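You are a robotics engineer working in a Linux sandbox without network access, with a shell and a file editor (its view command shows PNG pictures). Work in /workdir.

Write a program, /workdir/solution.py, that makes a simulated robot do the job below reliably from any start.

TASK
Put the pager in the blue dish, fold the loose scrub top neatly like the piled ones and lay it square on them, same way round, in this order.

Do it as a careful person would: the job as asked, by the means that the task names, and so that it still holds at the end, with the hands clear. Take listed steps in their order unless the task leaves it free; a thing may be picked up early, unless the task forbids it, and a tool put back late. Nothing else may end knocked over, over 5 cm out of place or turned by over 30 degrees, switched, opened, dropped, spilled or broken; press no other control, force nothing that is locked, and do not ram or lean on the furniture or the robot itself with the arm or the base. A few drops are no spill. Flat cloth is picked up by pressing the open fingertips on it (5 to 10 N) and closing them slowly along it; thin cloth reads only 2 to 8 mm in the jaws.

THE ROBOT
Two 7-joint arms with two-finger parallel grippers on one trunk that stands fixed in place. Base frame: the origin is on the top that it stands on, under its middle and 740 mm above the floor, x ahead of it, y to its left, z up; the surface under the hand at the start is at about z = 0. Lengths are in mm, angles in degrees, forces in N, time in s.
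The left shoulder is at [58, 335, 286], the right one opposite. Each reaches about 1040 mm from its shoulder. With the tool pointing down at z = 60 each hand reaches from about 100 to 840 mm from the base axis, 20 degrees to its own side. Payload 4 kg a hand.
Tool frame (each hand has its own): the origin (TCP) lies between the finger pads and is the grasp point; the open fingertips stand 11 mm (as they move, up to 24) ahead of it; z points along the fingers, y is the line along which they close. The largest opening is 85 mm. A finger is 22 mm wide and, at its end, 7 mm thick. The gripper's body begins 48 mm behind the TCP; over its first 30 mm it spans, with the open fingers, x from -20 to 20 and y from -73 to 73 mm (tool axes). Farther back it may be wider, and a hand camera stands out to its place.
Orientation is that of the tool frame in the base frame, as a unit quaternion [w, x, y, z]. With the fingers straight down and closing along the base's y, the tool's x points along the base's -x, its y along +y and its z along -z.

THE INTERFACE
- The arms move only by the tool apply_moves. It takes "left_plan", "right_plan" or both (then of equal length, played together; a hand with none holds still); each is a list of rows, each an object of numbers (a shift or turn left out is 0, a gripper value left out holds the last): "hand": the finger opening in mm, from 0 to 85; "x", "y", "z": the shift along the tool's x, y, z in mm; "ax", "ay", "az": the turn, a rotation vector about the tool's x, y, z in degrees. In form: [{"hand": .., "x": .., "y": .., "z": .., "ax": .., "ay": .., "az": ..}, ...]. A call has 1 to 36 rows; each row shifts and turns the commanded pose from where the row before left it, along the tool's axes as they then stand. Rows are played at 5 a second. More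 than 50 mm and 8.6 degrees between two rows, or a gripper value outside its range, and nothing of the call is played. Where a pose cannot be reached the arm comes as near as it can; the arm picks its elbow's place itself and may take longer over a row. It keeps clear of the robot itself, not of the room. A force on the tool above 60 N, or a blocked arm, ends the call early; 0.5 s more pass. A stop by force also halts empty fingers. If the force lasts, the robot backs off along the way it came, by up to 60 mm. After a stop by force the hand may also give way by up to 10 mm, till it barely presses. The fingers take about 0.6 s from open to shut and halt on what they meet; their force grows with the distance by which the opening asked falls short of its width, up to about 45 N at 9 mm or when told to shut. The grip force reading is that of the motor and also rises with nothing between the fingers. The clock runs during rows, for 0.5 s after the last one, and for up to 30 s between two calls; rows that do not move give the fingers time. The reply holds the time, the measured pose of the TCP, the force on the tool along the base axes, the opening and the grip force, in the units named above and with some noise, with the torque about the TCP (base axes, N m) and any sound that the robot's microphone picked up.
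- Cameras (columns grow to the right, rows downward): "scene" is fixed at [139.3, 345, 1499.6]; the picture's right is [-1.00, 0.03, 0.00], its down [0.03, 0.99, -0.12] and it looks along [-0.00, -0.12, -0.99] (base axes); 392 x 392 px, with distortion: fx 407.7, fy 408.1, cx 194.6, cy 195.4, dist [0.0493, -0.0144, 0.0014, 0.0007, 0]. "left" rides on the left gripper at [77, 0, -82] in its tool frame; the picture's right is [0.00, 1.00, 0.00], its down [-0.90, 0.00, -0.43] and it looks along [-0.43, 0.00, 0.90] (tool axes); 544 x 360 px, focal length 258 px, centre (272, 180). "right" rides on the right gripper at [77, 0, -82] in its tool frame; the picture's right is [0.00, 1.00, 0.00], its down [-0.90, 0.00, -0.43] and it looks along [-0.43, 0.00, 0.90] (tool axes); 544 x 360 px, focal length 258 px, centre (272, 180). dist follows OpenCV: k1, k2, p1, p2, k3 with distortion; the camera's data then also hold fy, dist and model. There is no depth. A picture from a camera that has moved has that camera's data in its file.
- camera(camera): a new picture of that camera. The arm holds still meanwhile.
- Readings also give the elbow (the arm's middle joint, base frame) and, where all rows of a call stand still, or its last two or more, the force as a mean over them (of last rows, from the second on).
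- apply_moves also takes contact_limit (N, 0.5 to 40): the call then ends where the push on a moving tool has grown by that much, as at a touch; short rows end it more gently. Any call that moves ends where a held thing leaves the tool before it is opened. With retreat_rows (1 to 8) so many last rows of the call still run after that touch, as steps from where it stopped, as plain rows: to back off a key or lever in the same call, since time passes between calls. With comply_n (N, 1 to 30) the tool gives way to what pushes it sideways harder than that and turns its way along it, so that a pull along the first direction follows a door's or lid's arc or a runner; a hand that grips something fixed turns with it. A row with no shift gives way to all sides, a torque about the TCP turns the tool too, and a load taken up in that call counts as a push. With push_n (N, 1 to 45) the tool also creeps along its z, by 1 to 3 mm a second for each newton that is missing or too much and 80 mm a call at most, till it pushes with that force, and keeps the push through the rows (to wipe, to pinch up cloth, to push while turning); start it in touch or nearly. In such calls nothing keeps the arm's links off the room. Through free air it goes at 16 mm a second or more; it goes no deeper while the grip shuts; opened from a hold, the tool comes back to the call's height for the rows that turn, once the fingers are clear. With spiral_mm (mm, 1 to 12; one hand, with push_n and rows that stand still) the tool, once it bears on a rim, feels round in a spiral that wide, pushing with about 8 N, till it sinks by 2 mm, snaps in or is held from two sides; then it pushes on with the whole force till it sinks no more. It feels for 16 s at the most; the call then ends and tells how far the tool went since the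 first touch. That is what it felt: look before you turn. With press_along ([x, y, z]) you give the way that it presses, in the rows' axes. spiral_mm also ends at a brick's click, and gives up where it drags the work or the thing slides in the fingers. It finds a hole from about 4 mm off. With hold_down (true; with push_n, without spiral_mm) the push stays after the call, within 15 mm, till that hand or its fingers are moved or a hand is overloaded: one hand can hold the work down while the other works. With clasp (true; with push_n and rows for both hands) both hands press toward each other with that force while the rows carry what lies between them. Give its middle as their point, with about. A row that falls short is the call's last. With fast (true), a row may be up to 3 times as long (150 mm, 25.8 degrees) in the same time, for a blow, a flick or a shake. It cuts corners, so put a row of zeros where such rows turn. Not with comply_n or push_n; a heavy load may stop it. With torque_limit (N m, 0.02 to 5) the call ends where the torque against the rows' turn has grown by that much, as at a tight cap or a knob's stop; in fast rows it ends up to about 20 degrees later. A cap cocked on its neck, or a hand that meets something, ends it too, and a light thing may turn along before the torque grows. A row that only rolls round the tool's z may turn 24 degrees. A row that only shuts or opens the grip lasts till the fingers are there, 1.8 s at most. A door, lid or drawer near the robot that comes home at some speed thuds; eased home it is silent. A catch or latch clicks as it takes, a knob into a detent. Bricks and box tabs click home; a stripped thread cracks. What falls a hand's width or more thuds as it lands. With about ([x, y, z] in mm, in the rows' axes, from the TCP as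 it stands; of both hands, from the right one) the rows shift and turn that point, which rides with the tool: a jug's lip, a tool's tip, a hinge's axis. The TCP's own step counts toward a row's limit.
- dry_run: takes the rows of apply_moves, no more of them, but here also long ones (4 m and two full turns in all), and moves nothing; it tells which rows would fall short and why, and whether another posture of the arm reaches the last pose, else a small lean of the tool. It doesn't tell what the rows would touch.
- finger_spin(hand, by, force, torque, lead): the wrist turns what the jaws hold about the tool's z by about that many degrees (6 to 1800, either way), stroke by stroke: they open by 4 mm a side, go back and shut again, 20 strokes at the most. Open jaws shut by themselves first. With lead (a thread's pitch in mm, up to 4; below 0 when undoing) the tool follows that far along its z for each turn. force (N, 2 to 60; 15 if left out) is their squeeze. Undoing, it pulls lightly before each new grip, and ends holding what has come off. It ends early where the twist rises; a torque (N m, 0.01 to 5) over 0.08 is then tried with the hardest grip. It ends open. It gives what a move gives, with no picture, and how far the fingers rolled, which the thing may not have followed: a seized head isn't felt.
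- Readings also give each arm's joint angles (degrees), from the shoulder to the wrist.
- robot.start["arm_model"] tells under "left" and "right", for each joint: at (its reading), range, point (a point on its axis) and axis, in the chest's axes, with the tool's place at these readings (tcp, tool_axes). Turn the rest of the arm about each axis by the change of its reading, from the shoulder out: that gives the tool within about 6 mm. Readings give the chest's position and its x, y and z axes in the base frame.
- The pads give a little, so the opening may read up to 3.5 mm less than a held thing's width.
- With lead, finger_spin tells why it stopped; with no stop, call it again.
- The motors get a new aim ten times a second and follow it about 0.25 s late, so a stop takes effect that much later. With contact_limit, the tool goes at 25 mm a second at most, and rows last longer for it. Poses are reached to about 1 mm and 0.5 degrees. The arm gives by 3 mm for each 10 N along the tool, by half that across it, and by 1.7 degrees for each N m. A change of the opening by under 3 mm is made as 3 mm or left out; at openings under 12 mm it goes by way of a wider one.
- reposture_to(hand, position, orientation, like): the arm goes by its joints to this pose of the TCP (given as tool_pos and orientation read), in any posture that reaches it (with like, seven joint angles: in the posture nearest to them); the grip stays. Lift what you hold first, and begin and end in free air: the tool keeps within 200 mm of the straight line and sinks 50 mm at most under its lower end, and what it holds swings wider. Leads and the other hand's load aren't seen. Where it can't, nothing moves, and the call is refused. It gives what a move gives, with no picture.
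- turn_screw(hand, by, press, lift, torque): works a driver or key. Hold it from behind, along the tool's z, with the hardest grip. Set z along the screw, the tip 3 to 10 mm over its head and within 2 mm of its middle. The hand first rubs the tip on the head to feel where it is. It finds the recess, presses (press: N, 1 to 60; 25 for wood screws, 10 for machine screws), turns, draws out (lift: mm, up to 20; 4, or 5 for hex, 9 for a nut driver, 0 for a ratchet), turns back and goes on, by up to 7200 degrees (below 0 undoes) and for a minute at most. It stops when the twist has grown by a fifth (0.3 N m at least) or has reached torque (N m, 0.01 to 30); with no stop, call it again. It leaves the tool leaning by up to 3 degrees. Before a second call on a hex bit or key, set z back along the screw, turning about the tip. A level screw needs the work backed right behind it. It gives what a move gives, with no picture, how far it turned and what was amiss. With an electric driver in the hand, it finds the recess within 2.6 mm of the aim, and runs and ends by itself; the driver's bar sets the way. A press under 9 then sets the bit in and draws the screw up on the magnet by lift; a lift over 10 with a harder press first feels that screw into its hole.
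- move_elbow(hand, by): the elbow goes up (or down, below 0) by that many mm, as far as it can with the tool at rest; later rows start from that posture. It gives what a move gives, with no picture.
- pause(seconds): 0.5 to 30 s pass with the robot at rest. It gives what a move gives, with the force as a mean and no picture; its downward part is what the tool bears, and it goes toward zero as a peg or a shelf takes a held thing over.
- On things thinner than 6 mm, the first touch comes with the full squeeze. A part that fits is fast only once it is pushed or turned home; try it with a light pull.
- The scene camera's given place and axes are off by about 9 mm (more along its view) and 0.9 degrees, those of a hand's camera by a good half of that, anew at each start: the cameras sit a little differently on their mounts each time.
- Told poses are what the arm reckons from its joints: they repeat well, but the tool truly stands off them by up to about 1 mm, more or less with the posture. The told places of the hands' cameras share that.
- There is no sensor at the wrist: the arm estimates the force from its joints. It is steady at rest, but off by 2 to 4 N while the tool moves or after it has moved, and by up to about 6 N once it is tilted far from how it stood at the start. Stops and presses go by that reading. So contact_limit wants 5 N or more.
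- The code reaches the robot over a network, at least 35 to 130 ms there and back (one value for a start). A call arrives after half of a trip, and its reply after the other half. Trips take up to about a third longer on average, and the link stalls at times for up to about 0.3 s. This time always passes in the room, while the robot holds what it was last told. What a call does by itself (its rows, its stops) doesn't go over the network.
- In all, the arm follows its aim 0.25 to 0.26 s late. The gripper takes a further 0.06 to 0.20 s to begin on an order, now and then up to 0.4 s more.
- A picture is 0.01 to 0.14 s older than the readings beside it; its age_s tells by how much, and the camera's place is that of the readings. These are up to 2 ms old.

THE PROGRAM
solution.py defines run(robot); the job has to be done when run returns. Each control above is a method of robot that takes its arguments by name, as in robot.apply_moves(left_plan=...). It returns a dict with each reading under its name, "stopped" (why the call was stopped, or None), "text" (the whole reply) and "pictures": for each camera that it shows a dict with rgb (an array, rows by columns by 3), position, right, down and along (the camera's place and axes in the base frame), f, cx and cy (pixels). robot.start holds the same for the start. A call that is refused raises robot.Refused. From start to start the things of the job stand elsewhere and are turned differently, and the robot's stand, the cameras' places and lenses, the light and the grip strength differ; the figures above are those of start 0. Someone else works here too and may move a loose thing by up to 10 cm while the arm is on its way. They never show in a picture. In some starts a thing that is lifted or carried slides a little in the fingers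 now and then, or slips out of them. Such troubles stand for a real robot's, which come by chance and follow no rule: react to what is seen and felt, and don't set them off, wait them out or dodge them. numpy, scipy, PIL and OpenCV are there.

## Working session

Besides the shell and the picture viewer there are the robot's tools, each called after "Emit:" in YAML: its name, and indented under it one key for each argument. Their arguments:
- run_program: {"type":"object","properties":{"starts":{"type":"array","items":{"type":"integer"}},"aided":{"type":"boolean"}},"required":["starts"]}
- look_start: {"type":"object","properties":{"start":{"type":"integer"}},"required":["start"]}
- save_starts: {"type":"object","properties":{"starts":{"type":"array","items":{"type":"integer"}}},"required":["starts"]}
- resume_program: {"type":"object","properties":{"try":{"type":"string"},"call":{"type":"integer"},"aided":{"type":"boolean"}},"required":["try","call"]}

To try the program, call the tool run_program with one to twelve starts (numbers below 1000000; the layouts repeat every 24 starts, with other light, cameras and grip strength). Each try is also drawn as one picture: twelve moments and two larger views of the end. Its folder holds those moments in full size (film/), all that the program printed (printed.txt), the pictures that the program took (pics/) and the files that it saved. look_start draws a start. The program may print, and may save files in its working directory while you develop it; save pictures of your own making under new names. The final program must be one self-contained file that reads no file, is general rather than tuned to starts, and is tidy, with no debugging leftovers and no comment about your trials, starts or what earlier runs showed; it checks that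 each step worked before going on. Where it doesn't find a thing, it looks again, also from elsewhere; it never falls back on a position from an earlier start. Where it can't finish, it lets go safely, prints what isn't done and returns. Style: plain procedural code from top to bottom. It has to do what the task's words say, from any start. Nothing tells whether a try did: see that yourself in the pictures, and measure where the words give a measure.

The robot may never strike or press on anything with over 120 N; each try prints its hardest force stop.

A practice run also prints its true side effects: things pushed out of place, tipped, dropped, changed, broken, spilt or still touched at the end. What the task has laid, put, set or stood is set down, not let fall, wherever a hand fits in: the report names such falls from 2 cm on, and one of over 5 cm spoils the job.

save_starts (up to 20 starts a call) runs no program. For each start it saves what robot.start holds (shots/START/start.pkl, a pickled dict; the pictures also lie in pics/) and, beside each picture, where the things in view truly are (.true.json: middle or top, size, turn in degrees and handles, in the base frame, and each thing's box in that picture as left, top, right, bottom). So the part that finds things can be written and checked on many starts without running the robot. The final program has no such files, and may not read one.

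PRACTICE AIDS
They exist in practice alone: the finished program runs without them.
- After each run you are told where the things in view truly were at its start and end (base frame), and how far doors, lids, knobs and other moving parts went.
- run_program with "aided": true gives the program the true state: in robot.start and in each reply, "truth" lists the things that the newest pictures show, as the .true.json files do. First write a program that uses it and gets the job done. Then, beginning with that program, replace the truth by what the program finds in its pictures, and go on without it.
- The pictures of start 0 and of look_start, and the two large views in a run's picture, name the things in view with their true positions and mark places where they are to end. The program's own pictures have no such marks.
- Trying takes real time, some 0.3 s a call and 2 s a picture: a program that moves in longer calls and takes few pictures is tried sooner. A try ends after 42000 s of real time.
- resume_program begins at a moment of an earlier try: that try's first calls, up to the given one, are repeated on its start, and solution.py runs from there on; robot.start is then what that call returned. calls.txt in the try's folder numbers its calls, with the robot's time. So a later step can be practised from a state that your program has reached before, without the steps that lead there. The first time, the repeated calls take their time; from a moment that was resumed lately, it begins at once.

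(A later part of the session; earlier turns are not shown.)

```bash
cd /workdir; ls; ls src dev
```

```text
dev
pics
runs
shots
solution.py
src
start0
dev:
__pycache__
exp_cross1.py
exp_cross2.py
exp_cross3.py
exp_folds1.py
exp_roll.py
exp_route3.py
exp_s2.py
exp_spread1.py
exp_tent1.py
exp_tent2.py
exp_transfer1.py
grid.py
last.sh
lib.py
m0.png
m1.png
mont.py
off.py
t.png
t2.png
t3.png
t_cal.py
tile.py
var
vars.sh

src:
a_head.py
c_vision.py
```

```bash
cd /workdir; cat src/a_head.py; cat src/c_vision.py
```

```text
"""Put the pager in the blue dish, then fold the loose scrub top and lay it on the pile.

The top is spread face up, turned over with one side folded, folded on the other side and
across, and laid on the pile face up. Every step starts from a new picture.
Lengths are in mm, angles in degrees. A frame is (origin xy, azimuth of its x axis).
"""
import cv2
import numpy as np
from scipy.spatial.transform import Rotation

HANDS = ("left", "right")
SHOULDER = {"left": np.array([58.0, 335.0, 286.0]), "right": np.array([58.0, -335.0, 286.0])}
UPPER_ARM, FOREARM, HAND = 420.0, 314.0, 309.0
CAMERA_AHEAD, CAMERA_BACK, CAMERA_PITCH = 77.0, 82.0, 25.5

PAGER_SIZE, PAGER_HEIGHT = (72.0, 46.0), 20.0
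DISH_SIZE, DISH_HEIGHT = (150.0, 110.0), 25.0
PILE_SIZE, PIECE_HEIGHT = (372.0, 286.0), 20.0

# The top's cut: x runs from the middle of the neck away from the hem, y to the left of that.
NECKLINE = [(0, 0), (3, 35), (10, 60), (20, 76), (2, 91), (-41, 208), (-126, 364)]
COLLAR_TIP, HEM, HALF_BODY = 20.0, -665.0, 248.0
LETTERING = (-181.0, -75.5)

state = {}


class Trouble(Exception):
    """A step did not work out."""


# ---------------------------------------------------------------- geometry

def unit(angle):
    return np.array([np.cos(np.radians(angle)), np.sin(np.radians(angle))])


def azimuth(vector):
    return float(np.degrees(np.arctan2(vector[1], vector[0])))


def wrap(angle, period=360.0):
    return (angle + period / 2) % period - period / 2


def norm(vector):
    return float(np.linalg.norm(vector))


def xyz(xy, z):
    return np.array([xy[0], xy[1], z], float)


def axes_of(frame):
    return np.array([unit(frame[1]), unit(frame[1] + 90)])


def to_base(frame, points):
    return frame[0] + np.asarray(points, float) @ axes_of(frame)


def to_local(frame, points):
    return (np.asarray(points, float) - frame[0]) @ axes_of(frame).T


def rectangle(size):
    x, y = size[0] / 2, size[1] / 2
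    return [(x, -y), (x, y), (-x, y), (-x, -y), (x, -y)]


def shoulder_x(y):
    """Where the top's upper edge is, at y from its middle."""
    return float(np.interp(abs(y), [p[1] for p in NECKLINE], [p[0] for p in NECKLINE]))


def neck_outline(right, left):
    """The top's upper edge from y = right to y = left."""
    ys = sorted({right, left} | {s * y for _, y in NECKLINE for s in (-1, 1) if right < s * y < left})
    return [(shoulder_x(y), y) for y in ys]


# ---------------------------------------------------------------- pictures

def project(picture, points):
    """Pixels of base points; those behind the camera fall outside the picture."""
    ray = points - picture["position"]
    depth = np.maximum(ray @ picture["along"], 1e-3)
    return np.stack([picture["cx"] + picture["f"] * (ray @ picture["right"]) / depth,
                     picture["cy"] + picture["f"] * (ray @ picture["down"]) / depth], -1)


def sample(picture, image, xy, z):
    """An image's values at places on the plane at height z; nan where it shows nothing."""
    pixels = project(picture, np.concatenate([xy, np.full(xy.shape[:-1] + (1,), float(z))], -1))
    pixels = np.clip(pixels, -10, 5000).astype(np.float32)
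    return cv2.remap(image, pixels[..., 0], pixels[..., 1], cv2.INTER_LINEAR, borderValue=np.nan)


def finger_edges(side, opening):
    """Points on four edges of an open fingertip, in the tool frame, clockwise for the right one."""
    inner, outer, tip = side * opening / 2, side * (opening / 2 + 7.3), 11.0
    edges = [((11, outer, tip - 11), (11, outer, tip - 2)),
             ((11, outer - side, tip), (11, inner + 1.5 * side, tip)),
             ((9, inner, tip), (-8, inner, tip)),
             ((-10.5, inner, tip - 3), (-10.5, inner, tip - 22))]
    return np.array([np.linspace(a, b, 8) for a, b in edges])


def corrected(picture, error):
    """The picture with its camera shifted along its own axes and rolled."""
    right, down, along = picture["right"], picture["down"], picture["along"]
    return dict(picture, position=picture["position"] + error[0] * right + error[1] * down + error[2] * along,
                right=right + error[3] * down, down=down - error[3] * right)


def mount_error(picture, pose, opening):
    """The correction that puts the open fingertips where the picture has them; None if unclear."""
    light = np.log(cv2.GaussianBlur(picture["rgb"].astype(np.float32).mean(2), (0, 0), 0.8) + 10)
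    error = np.zeros(4)
    for search in (np.arange(-36, 36.1, 1.0), np.arange(-4, 4.1, 0.2)):
        shifts = np.stack(np.meshgrid(search, search), -1).reshape(-1, 2)
        camera, rows, found = corrected(picture, error), [], []
        for side in (-1, 1):
            points = pose[0] + finger_edges(side, opening) @ pose[1].T
            pixels = project(camera, points)
            along = pixels[:, -1:] - pixels[:, :1]
            across = 1.5 * side * along[..., ::-1] * [-1, 1] / np.linalg.norm(along, axis=2, keepdims=True)
            contrast = 0
            for sign in (1, -1):
                at = ((pixels + sign * across).reshape(-1, 2) + shifts[:, None]).astype(np.float32)
                contrast = contrast + sign * cv2.remap(light, at[..., 0], at[..., 1], cv2.INTER_LINEAR)
            score = np.sqrt(np.maximum(contrast.reshape(-1, 4, 8).mean(2), 0)).mean(1)
            if score.max() < 0.45:
                return None
            u, v = (pixels[2, 0] - [picture["cx"], picture["cy"]]) / picture["f"]
            depth = (points[2, 0] - camera["position"]) @ camera["along"]
            rows += [[-1 / depth, 0, u / depth, v], [0, -1 / depth, v / depth, -u]]
            found += list(shifts[score.argmax()] / picture["f"])
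        error = error + np.linalg.solve(rows, found)
    return error


def prepare(picture, pose, opening, error):
    """The picture with its camera corrected, and maps of cloth, dish and dark things (nan: hidden)."""
    picture = corrected(picture, error)
    rgb = cv2.GaussianBlur(picture["rgb"].astype(np.float32), (0, 0), 0.7) + 2
    plain = rgb[rgb.max(2) < 1.3 * rgb.min(2)]
    if len(plain) > 2000:
        light = plain.mean(1)
        white = np.median(plain[light >= np.percentile(light, 70)], 0)
    else:
        white = np.full(3, 2 * np.median(rgb))
    rgb = rgb / white
    red, green, blue = rgb[..., 0], rgb[..., 1], rgb[..., 2]
    cloth = np.minimum(((green - red) / (green + red) - 0.12) * 8, (1.17 - blue / green) * 5)
    cloth = np.where(rgb.max(2) < 0.09, -1, cloth)
    dish = np.minimum(blue / red - 1.9, (blue / green - 1.45) * 2)
    dark = np.minimum((0.38 - rgb.mean(2)) * 4, -np.maximum(cloth, dish) * 2)
    tips = project(picture, pose[0] + np.array([[13, -opening / 2, 26 - opening / 6],
                                                [-11, -opening / 2, 26 - opening / 6],
                                                [-11, opening / 2, 26 - opening / 6]]) @ pose[1].T)
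    rows, columns = np.mgrid[:rgb.shape[0], :rgb.shape[1]]
    between = (columns > tips[1, 0] + 5) & (columns < tips[2, 0] - 5) & (rows < rgb.shape[0] - 25)
    hidden = (rows > tips[0, 1] - 3) & ~between
    for name, image in (("cloth", cloth), ("dish", dish), ("dark", dark)):
        picture[name] = np.where(hidden, np.nan, np.clip(image, -1, 1)).astype(np.float32)
    picture["light"] = np.where(hidden, np.nan, rgb.mean(2)).astype(np.float32)
    return picture


def plan_view(pictures, name, middle, reach, z, step):
    """A map of the named kind on the plane at height z, and the place of each of its cells."""
    span = np.arange(-reach, reach, step)
    cells = np.asarray(middle) + np.stack(np.meshgrid(span, span, indexing="ij"), -1)
    return np.fmax.reduce([sample(p, p[name], cells, z) for p in pictures]), cells


def patches(pictures, name, middle, reach, z, step=2.0, close=6.0):
    """Connected patches of the named kind, holes filled, largest first."""
    values, cells = plan_view(pictures, name, middle, reach, z, step)
    kernel = np.ones((2 * round(close / step / 2) + 1,) * 2, np.uint8)
    mask = cv2.morphologyEx((values > 0).astype(np.uint8), cv2.MORPH_CLOSE, kernel)
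    found = []
    for contour in cv2.findContours(mask, cv2.RETR_EXTERNAL, cv2.CHAIN_APPROX_NONE)[0]:
        area = cv2.contourArea(contour) * step ** 2
        if area > 500:
            border = cells[contour[:, 0, 1], contour[:, 0, 0]]
            centre, size, angle = cv2.minAreaRect(border.astype(np.float32))
            found.append({"frame": (np.array(centre), angle if size[0] > size[1] else angle + 90),
                          "size": np.array([max(size), min(size)]) + step, "area": area, "border": border})
    return sorted(found, key=lambda patch: -patch["area"])


def stations(lines, spacing=6.0):
    """Points along counter-clockwise outlines, with their outward normals."""
    points, normals = [], []
    for line in lines:
        for a, b in zip(np.array(line[:-1], float), np.array(line[1:], float)):
            count = max(1, round(norm(b - a) / spacing))
            points += [a + (b - a) * (k + 0.5) / count for k in range(count)]
            normals += [unit(azimuth(b - a) - 90)] * count
    return np.array(points), np.array(normals)


def edge_gaps(picture, name, points, normals, z, reach):
    """How far along each normal the nearest outer edge lies, and which points are in view."""
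    steps = np.arange(-reach - 4, reach + 4.1, 1.0)
    values = sample(picture, picture[name], points[:, None] + steps[:, None] * normals[:, None], z)
    leaves = (values[:, :-7] > 0) & (values[:, 3:-4] > 0) & (values[:, 4:-3] <= 0) & (values[:, 7:] <= 0)
    at = steps[3:-4] + 0.5
    nearest = np.where(leaves, abs(at), np.inf).argmin(1)
    return np.where(leaves.any(1), at[nearest], np.nan), np.isfinite(values[:, len(steps) // 2])


def align(picture, name, lines, frame, z, reach=40, slack=4.0):
    """Moves a frame till its outlines lie on the picture's edges. Also gives the share that does."""
    local, local_normals = stations(lines)
    for scale in np.geomspace(reach, slack, 8):
        points, normals = to_base(frame, local), local_normals @ axes_of(frame)
        gaps, _ = edge_gaps(picture, name, points, normals, z, min(reach, round(2 * scale)))
        pivot, seen = points.mean(0), np.isfinite(gaps)
        arms = points - pivot
        rows = np.column_stack([normals, (arms[:, 0] * normals[:, 1] - arms[:, 1] * normals[:, 0]) / 100])[seen]
        weighted = rows / (1 + (gaps[seen, None] / scale * 2) ** 2)
        move = np.linalg.solve(weighted.T @ rows + 0.3 * np.eye(3), weighted.T @ gaps[seen])
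        turn = np.degrees(move[2] / 100)
        frame = (to_base((pivot + move[:2], turn), frame[0] - pivot), frame[1] + turn)
    gaps, in_view = edge_gaps(picture, name, to_base(frame, local), local_normals @ axes_of(frame), z, reach)
    return frame, (abs(gaps) < slack).sum() / max(in_view.sum(), 0.4 * len(local))


def edge_offset(picture, frame, a, b, z=6, reach=40):
    """How far the cloth's edge lies outside the line from a to b (cloth on its left); None if unseen."""
    local, normals = stations([[a, b]], 4.0)
    gaps, _ = edge_gaps(picture, "cloth", to_base(frame, local), normals @ axes_of(frame), z, reach)
    return float(np.nanmedian(gaps)) if np.isfinite(gaps).sum() >= max(2, len(gaps) / 4) else None


def lettering(picture, middle, reach, z):
    """Middle and direction of the white lettering on the cloth, or None."""
    values, cells = plan_view([picture], "cloth", middle, reach, z, 1.5)
    light, _ = plan_view([picture], "light", middle, reach, z, 1.5)
    cloth = (values > 0).astype(np.uint8)
    if not cloth.any():
        return None
    inside = cv2.erode(cv2.morphologyEx(cloth, cv2.MORPH_CLOSE, np.ones((21, 21), np.uint8)), np.ones((7, 7), np.uint8))
    letters = ((inside > 0) & (values < 0.6) & (light > 1.22 * np.median(light[cloth > 0]))).astype(np.uint8)
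    count, labels = cv2.connectedComponents(cv2.dilate(letters, np.ones((7, 7), np.uint8)))
    best = None
    for label in range(1, count):
        points = cells[(labels == label) & (letters > 0)]
        if len(points) > 60:
            spread, directions = np.linalg.eigh(np.cov(points.T))
            if 18 < np.sqrt(spread[1]) < 40 and np.sqrt(spread[0]) < 9 and (best is None or len(points) > best[0]):
                best = len(points), points.mean(0), azimuth(directions[:, 1])
    return best and best[1:]
```

```bash
cd /workdir; cat dev/lib.py
```

```text
import time, pickle
import numpy as np, cv2
from scipy.spatial.transform import Rotation as Rot
np.set_printoptions(precision=1,suppress=True,linewidth=200)
S={}
HANDS=('left','right')
SH={'left':np.array([58,335,286.]),'right':np.array([58,-335,286.])}
def quat_R(q): return Rot.from_quat([q[1],q[2],q[3],q[0]]).as_matrix()
def R_quat(R):
    q=Rot.from_matrix(R).as_quat(); return [float(q[3]),float(q[0]),float(q[1]),float(q[2])]
def unit(a): return np.array([np.cos(np.radians(a)),np.sin(np.radians(a))])
def az(v): return np.degrees(np.arctan2(v[1],v[0]))
def wrap(a): return (a+180)%360-180
def ori(heading,lean=0,toward=None):
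    """tool down with camera side at heading; then fingers leaned toward an azimuth"""
    c,s=unit(heading)
    R=np.array([[c,s,0],[s,-c,0],[0,0,-1.]])
    if toward is None: toward=heading
    c,s=unit(toward)
    return Rot.from_rotvec(np.radians(lean)*np.array([s,-c,0])).as_matrix()@R
def init(robot):
    S['robot']=robot; S['r']=robot.start; S['t0']=time.time(); S['n']=0
    if 'left_tool_pos' not in robot.start: S['r']=robot.pause(seconds=0.5)
    S['cmd']={h:pose(h) for h in HANDS}
def pose(h):
    r=S['r']; return np.array(r[h+'_tool_pos'],float),quat_R(r[h+'_orientation'])
def P(x,y=None,z=None):
    if y is None: return np.array(x,float)
    if z is None: return np.array([x[0],x[1],y],float)
    return np.array([x,y,z],float)
def seg(a,b,n):
    rv=Rot.from_matrix(a[1].T@b[1]).as_rotvec()
    return [(a[0]+(b[0]-a[0])*k/n,a[1]@Rot.from_rotvec(rv*k/n).as_matrix()) for k in range(1,n+1)]
def to_rows(a,path):
    out=[]
    for b in path:
        d=a[1].T@(b[0]-a[0]); w=np.degrees(Rot.from_matrix(a[1].T@b[1]).as_rotvec())
        r=dict(x=d[0],y=d[1],z=d[2],ax=w[0],ay=w[1],az=w[2])
        if len(b)>2 and b[2] is not None: r['hand']=b[2]
        out.append({k:round(float(v),3) for k,v in r.items()}); a=b
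    return out
def status(tag=''):
    r=S['r']
    print(tag,'t=%.1f wall=%.0f'%(r['time_s'],time.time()-S['t0']),r['stopped'] or '',*[f"| {h[0]} {r[h+'_tool_pos']} w={r[h+'_width']} F={r[h+'_contact_force']}" for h in HANDS])
def play(paths,**kw):
    n=len(next(iter(paths.values())))
    for i in range(0,n,36):
        pl={h+'_plan':to_rows(pose(h) if kw.get('measured',True) else S['cmd'][h],p[i:i+36]) for h,p in paths.items()}
        S['r']=S['robot'].apply_moves(**pl,**{k:v for k,v in kw.items() if k!='measured'})
        for h,p in paths.items(): S['cmd'][h]=p[min(i+36,n)-1][:2]
        if S['r']['stopped']: break
    for h,p in paths.items():
        e=np.linalg.norm(pose(h)[0]-p[-1][0]); a=np.degrees(Rot.from_matrix(pose(h)[1].T@p[-1][1]).magnitude())
        if (e>4 or a>2) and not kw.get('push_n') and not kw.get('contact_limit'): print('   SHORT',h,round(e,1),round(a,1),S['r'][h+'_joint angles'])
    return S['r']
def through(way,step=45,turn=8,**kw):
    """way: {hand:[(p,R[,hand]),...]} equal lengths"""
    cur={h:pose(h) for h in way}; paths={h:[] for h in way}
    for k in range(len(next(iter(way.values())))):
        n=1
        for h in way:
            b=way[h][k]; R=cur[h][1] if b[1] is None else b[1]
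            n=max(n,np.linalg.norm(P(b[0])-cur[h][0])/step,np.degrees(Rot.from_matrix(cur[h][1].T@R).magnitude())/turn)
        n=int(np.ceil(n))
        for h in way:
            b=way[h][k]; t=(P(b[0]),cur[h][1] if b[1] is None else b[1])
            paths[h]+=[q+(b[2] if len(b)>2 else None,) for q in seg(cur[h],t,n)]; cur[h]=t
    return play(paths,**kw)
def go(step=45,turn=8,opts={},**t): return through({h:[v] for h,v in t.items()},step,turn,**opts)
def heading_of(R):
    z=R[:,2]; ax=np.cross(z,[0,0,-1.]); s=np.linalg.norm(ax)
    if s>1e-6: R=Rot.from_rotvec(ax/s*np.arctan2(s,-z[2])).as_matrix()@R
    return az(R[:,0])
def lean_of(R):
    z=R[:,2]; return np.degrees(np.arccos(np.clip(-z[2],-1,1)))*z[:2]/max(1e-9,np.linalg.norm(z[:2]))
def travel(step=45,**t):
    """free move; heading unwinds by way of the outward direction"""
    info={};n=1
    for h,b in t.items():
        p0,R0=pose(h); p1=P(b[0]); R1=b[1]
        a0=az(p0-SH[h]); a1=a0+wrap(az(p1-SH[h])-a0)
        j7=S['r'][h+'_joint angles'][6]*(-1 if h=='left' else 1)
        j5=0
        rel0=wrap(heading_of(R0)-a0)
        if abs(rel0)>120 and rel0*j7<0: rel0+=360*np.sign(j7)
        h0=a0+rel0; h1=a1+wrap(heading_of(R1)-a1)
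        l0,l1=lean_of(R0),lean_of(R1)
        info[h]=(p0,p1,h0,h1,l0,l1,b[2] if len(b)>2 else None)
        n=max(n,np.linalg.norm(p1-p0)/step,np.hypot(h1-h0,np.linalg.norm(l1-l0))/7.5)
    n=int(np.ceil(n)); paths={}
    for h,(p0,p1,h0,h1,l0,l1,w) in info.items():
        paths[h]=[]
        for k in range(1,n+1):
            s=k/n; l=l0+(l1-l0)*s
            paths[h].append((p0+(p1-p0)*s,ori(h0+(h1-h0)*s,np.linalg.norm(l),az(l)),w))
    return play(paths)
def grip(n=1,opts={},**w):
    pl={}
    for h,v in w.items():
        w0=S['r'][h+'_width']
        pl[h+'_plan']=[dict(hand=float(np.clip(w0+(v-w0)*k/n,0,85))) for k in range(1,n+1)]
    S['r']=S['robot'].apply_moves(**pl,**opts); return S['r']
def cam(c,name=None):
    r=S['robot'].camera(camera=c); S['truth']=r.get('truth')
    p=r['pictures'][c]
    if name:
        pickle.dump(p,open(f'{name}.pkl','wb')); cv2.imwrite(f'v{S["n"]:02d}_{name}.png',p['rgb'][:,:,::-1]); S['n']+=1
    return p
def shirt():
    for t in S.get('truth') or []:
        if t['name']=='teal scrub top': return t
def pshirt():
    t=shirt()
    if t: print('  shirt',{k:v for k,v in t.items() if k not in('name',)})
def project(p,X):
    d=np.asarray(X,float)-p['position']; z=d@p['along']; x=d@p['right']/z; y=d@p['down']/z
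    if 'dist' in p:
        k1,k2,p1,p2,k3=p['dist']; r2=x*x+y*y; f=1+k1*r2+k2*r2*r2+k3*r2**3
        x,y=x*f+2*p1*x*y+p2*(r2+2*x*x),y*f+p1*(r2+2*y*y)+2*p2*x*y
    return np.stack([p['f']*x+p['cx'],p.get('fy',p['f'])*y+p['cy']],-1),z
def topview(p,x0,x1,y0,y1,z=2,res=1.):
    """rows = x, cols = y"""
    X,Y=np.meshgrid(np.arange(x0,x1,res),np.arange(y0,y1,res),indexing='ij')
    uv,d=project(p,np.stack([X,Y,np.full_like(X,z)],-1)); uv[d<=0]=-100
    return cv2.remap(p['rgb'],uv[...,0].astype('f4'),uv[...,1].astype('f4'),cv2.INTER_CUBIC)
def campose(c,target,heading):
    """tool pose whose camera stands at c and looks at target; heading = azimuth of picture's up side"""
    al=P(target)-P(c); al/=np.linalg.norm(al)
    up=np.append(unit(heading),0) if heading is not None else np.array([0,0,1.])
    dn=-(up-al*(up@al)); dn/=np.linalg.norm(dn); rt=np.cross(dn,al)
    T=np.array([[0,1,0],[-.903,0,-.43],[-.43,0,.903]]).T
    R=np.stack([rt,dn,al],1)@np.linalg.inv(T); R=Rot.from_matrix(R).as_matrix()
    return P(c)-R@np.array([77,0,-82.]),R

def arm_cost(h,p,t):
    """t: (N,3) tool directions -> penalty"""
    W=P(p)-309*t-SH[h]; d=np.linalg.norm(W,axis=1); r=np.hypot(W[:,0],W[:,1])
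    dd=np.clip(d,150,733); el=np.arctan2(W[:,2],r)
    fe=el-np.arccos(np.clip((314**2+dd**2-420**2)/(2*314*dd),-1,1))
    f=np.stack([np.cos(fe)*W[:,0]/r,np.cos(fe)*W[:,1]/r,np.sin(fe)],1)
    j6=np.degrees(np.arccos(np.clip((f*t).sum(1),-1,1)))
    pos=lambda a:np.maximum(a,0)
    return (pos(d-705)*3)**2+(pos(275-d)*3)**2+(pos(j6-106)*10)**2+(pos(150-r)*1)**2
_g=np.arange(-90,91,2.); LG=np.stack(np.meshgrid(_g,_g),-1).reshape(-1,2); LG=LG[np.hypot(*LG.T)<=90]
def lean_dirs(L):
    a=np.radians(np.hypot(*L.T)); n=L/np.maximum(np.hypot(*L.T),1e-9)[:,None]
    return np.column_stack([n*np.sin(a)[:,None],-np.cos(a)])
def fit(h,p,heading,pref=(0,0),level=False,w=None):
    L=LG if not level else np.arange(-70,71,1.)[:,None]*unit(heading)
    c=arm_cost(h,p,lean_dirs(L))+((L-pref)**2).sum(1)
    l=L[np.argmin(c)]
    return (P(p),ori(heading,np.hypot(*l),az(l)),w)
def tipz(R): 
    """TCP height at which nearly shut fingertips touch"""
    return 23*-R[2,2]+11*abs(R[2,0])
def pinch(spots,opening=36,n=6,push=7,z0=3):
    """spots {hand:(xy,heading)}; fingertips' middle lands on xy"""
    T={}
    for h,(xy,hd) in spots.items():
        R=fit(h,P(xy,22),hd,level=True)[1]
        T[h]=(P(np.array(xy)-20*R[:2,2],z0+tipz(R)),R)
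    travel(**{h:(p+[0,0,60],R,opening) for h,(p,R) in T.items()})
    go(step=25,**{h:(p+[0,0,6],R) for h,(p,R) in T.items()})
    pl={h+'_plan':[dict(hand=opening)]*3+[dict(hand=opening*(1-k/n)) for k in range(1,n+1)]+[dict(hand=0)] for h in T}
    S['r']=S['robot'].apply_moves(**pl,push_n=push); status('pinch')
def joints(): print('   J',S['r']['left_joint angles'],S['r']['right_joint angles'])
def pager_truth():
    T={t['name']:t for t in S['robot'].start['truth']}
    pg,ds=T['pager'],T['blue dish']
    hd=wrap(pg['yaw']*2+120)/2-60
    travel(left=(P(380,300,250),ori(0),70),right=(P(400,-350,250),ori(0)))
    travel(left=(P(pg['centre'][:2],120),ori(hd)))
    go(left=(P(pg['centre'][:2],24),None)); grip(1,left=40); go(left=(P(pg['centre'][:2],120),None)); status('pager')
    hd=wrap(ds['yaw']*2-120)/2+60
    travel(left=(P(380,300,150),ori(0)))
    travel(left=(P(ds['centre'][:2],120),ori(hd)))
    go(left=(P(ds['centre'][:2],29),None)); grip(1,left=62); go(left=(P(ds['centre'][:2],150),None)); status('dish')
import os
def variant():
    os.makedirs('/workdir/dev/var',exist_ok=True)
    for k in range(100):
        try: os.mkdir(f'/workdir/dev/var/{k}'); print('variant',k); return k
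        except FileExistsError: pass
def brief(tag=''):
    t=shirt(); f=lambda a:[int(v) for v in a]
    if t: print('  ',tag,'H-',f(t['own_corners'][0]),'H+',f(t['own_corners'][1]),'T+',f(t['own_corners'][2]),'T-',f(t['own_corners'][3]),'neck',f(t['neck']),'top',t['top_z'],t['lies_open'])
def status(tag=''):
    r=S['r']
    print(tag,'t=%.0f/%.0f'%(r['time_s'],time.time()-S['t0']),r['stopped'] or '',*[f"|{h[0]} {[round(v) for v in r[h+'_tool_pos']]} w{r[h+'_width']} F{[round(v) for v in r[h+'_contact_force']]}" for h in HANDS])
def pinch(spots,opening=36,n=6,push=7,z0=1.5):
    T={}
    for h,(xy,hd) in spots.items():
        R=fit(h,P(xy,22),hd,level=True)[1]
        T[h]=(P(np.array(xy)-20*R[:2,2],z0+tipz(R)),R)
    travel(**{h:(p+[0,0,70],R,opening) for h,(p,R) in T.items()})
    through({h:[(p+[0,0,10],R),(p+[0,0,4],R),(p,R)] for h,(p,R) in T.items()},step=30); status('down')
    pl={h+'_plan':[dict(hand=opening*(1-k/n)) for k in range(0,n+1)]+[dict(hand=0)] for h in T}
    S['r']=S['robot'].apply_moves(**pl,push_n=push); status('pinch')
def overview(name='over',c=(400,200)):
    travel(left=campose([c[0]-60,c[1],580],[c[0]-40,c[1],0],0)+(85,),right=(P(450,-400,250),ori(60)))
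    p=cam('left',name); brief(name); return p
def fold_under(L,Rr,d,lift=245,back=200,end=0,step=35,zend=32):
    """d: unit xy from fold line toward body"""
    L,Rr,d=np.array(L,float),np.array(Rr,float),np.array(d,float)
    hd=az(L-Rr); e=unit(hd)
    pinch({'left':(L,hd),'right':(Rr,hd)})
    pts=[(20,60),(back,lift+24)]
    W=lambda pts:{h:[fit(h,P(q+d*s,z),hd) for s,z in pts] for h,q in (('left',L+2*e),('right',Rr-2*e))}
    through(W(pts),step=step); status('up'); cam('scene','up'); cam('right','up_r'); brief()
    through(W([(end+25,zend+6),(end,zend)]),step=step); status('laid'); cam('right','laid_r')
    grip(1,left=30,right=30)
    go(left=(pose('left')[0]+P(-10*d,70),None),right=(pose('right')[0]+P(-10*d,70),None))
def rigid(A,B):
    A,B=np.array(A,float),np.array(B,float); a,b=A-A.mean(0),B-B.mean(0)
    t=np.degrees(np.arctan2((a[:,0]*b[:,1]-a[:,1]*b[:,0]).sum(),(a*b).sum())); c,s=unit(t); R=np.array([[c,-s],[s,c]])
    return (lambda p:R@(np.array(p,float)-A.mean(0))+B.mean(0)),t
def from0(t):
    return rigid([(579,374),(370,-76),(387,-66),(279,303),(513,298)],[c[:2] for c in t['own_corners']]+[t['neck'][:2]])
def both(pts,step=35,**kw):
    """pts: [((x,y,z,heading) left,(..) right),...]"""
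    through({h:[fit(h,P(q[i][:3]),q[i][3]) for q in pts] for i,h in enumerate(HANDS)},step=step,**kw); status()
def letgo(w=36,d=(0,0,80)):
    grip(1,left=w,right=w); go(left=(pose('left')[0]+d,None),right=(pose('right')[0]+d,None))
def bite(spots,opening=50,n=7,push=8,z0=3,tilt=0):
    """spots {hand:(xy,heading,inward azimuth)}; tilt lowers the outer finger"""
    T={}
    for h,(xy,hd,inw) in spots.items():
        R=fit(h,P(xy,22),hd,level=True)[1]; c,s=unit(inw)
        R=Rot.from_rotvec(np.radians(tilt)*np.array([s,-c,0])).as_matrix()@R
        T[h]=(P(np.array(xy)-20*R[:2,2],z0+tipz(R)),R)
    travel(**{h:(p+[0,0,70],R,opening) for h,(p,R) in T.items()})
    through({h:[(p+[0,0,10],R),(p+[0,0,4],R),(p,R)] for h,(p,R) in T.items()},step=30); status('down')
    pl={h+'_plan':[dict(hand=opening*(1-k/n)) for k in range(0,n+1)]+[dict(hand=0)] for h in T}
    S['r']=S['robot'].apply_moves(**pl,push_n=push); status('bite')
def teal(rgb):
    f=cv2.GaussianBlur(rgb.astype('f4'),(0,0),.8)+1; r,g,b=f[...,0],f[...,1],f[...,2]
    return ((g-r)/(g+r)>.13)&(b<1.3*g)&(g>25)
def cloth_pts(p,x0=100,x1=620,y0=-160,y1=620,z=6,res=1.):
    m=teal(topview(p,x0,x1,y0,y1,z,res)).astype('u1'); m=cv2.morphologyEx(m,cv2.MORPH_OPEN,np.ones((3,3),'u1'))
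    n,l,st,_=cv2.connectedComponentsWithStats(m); k=1+np.argmax(st[1:,4])
    return np.argwhere(l==k)*res+[x0,y0]
```

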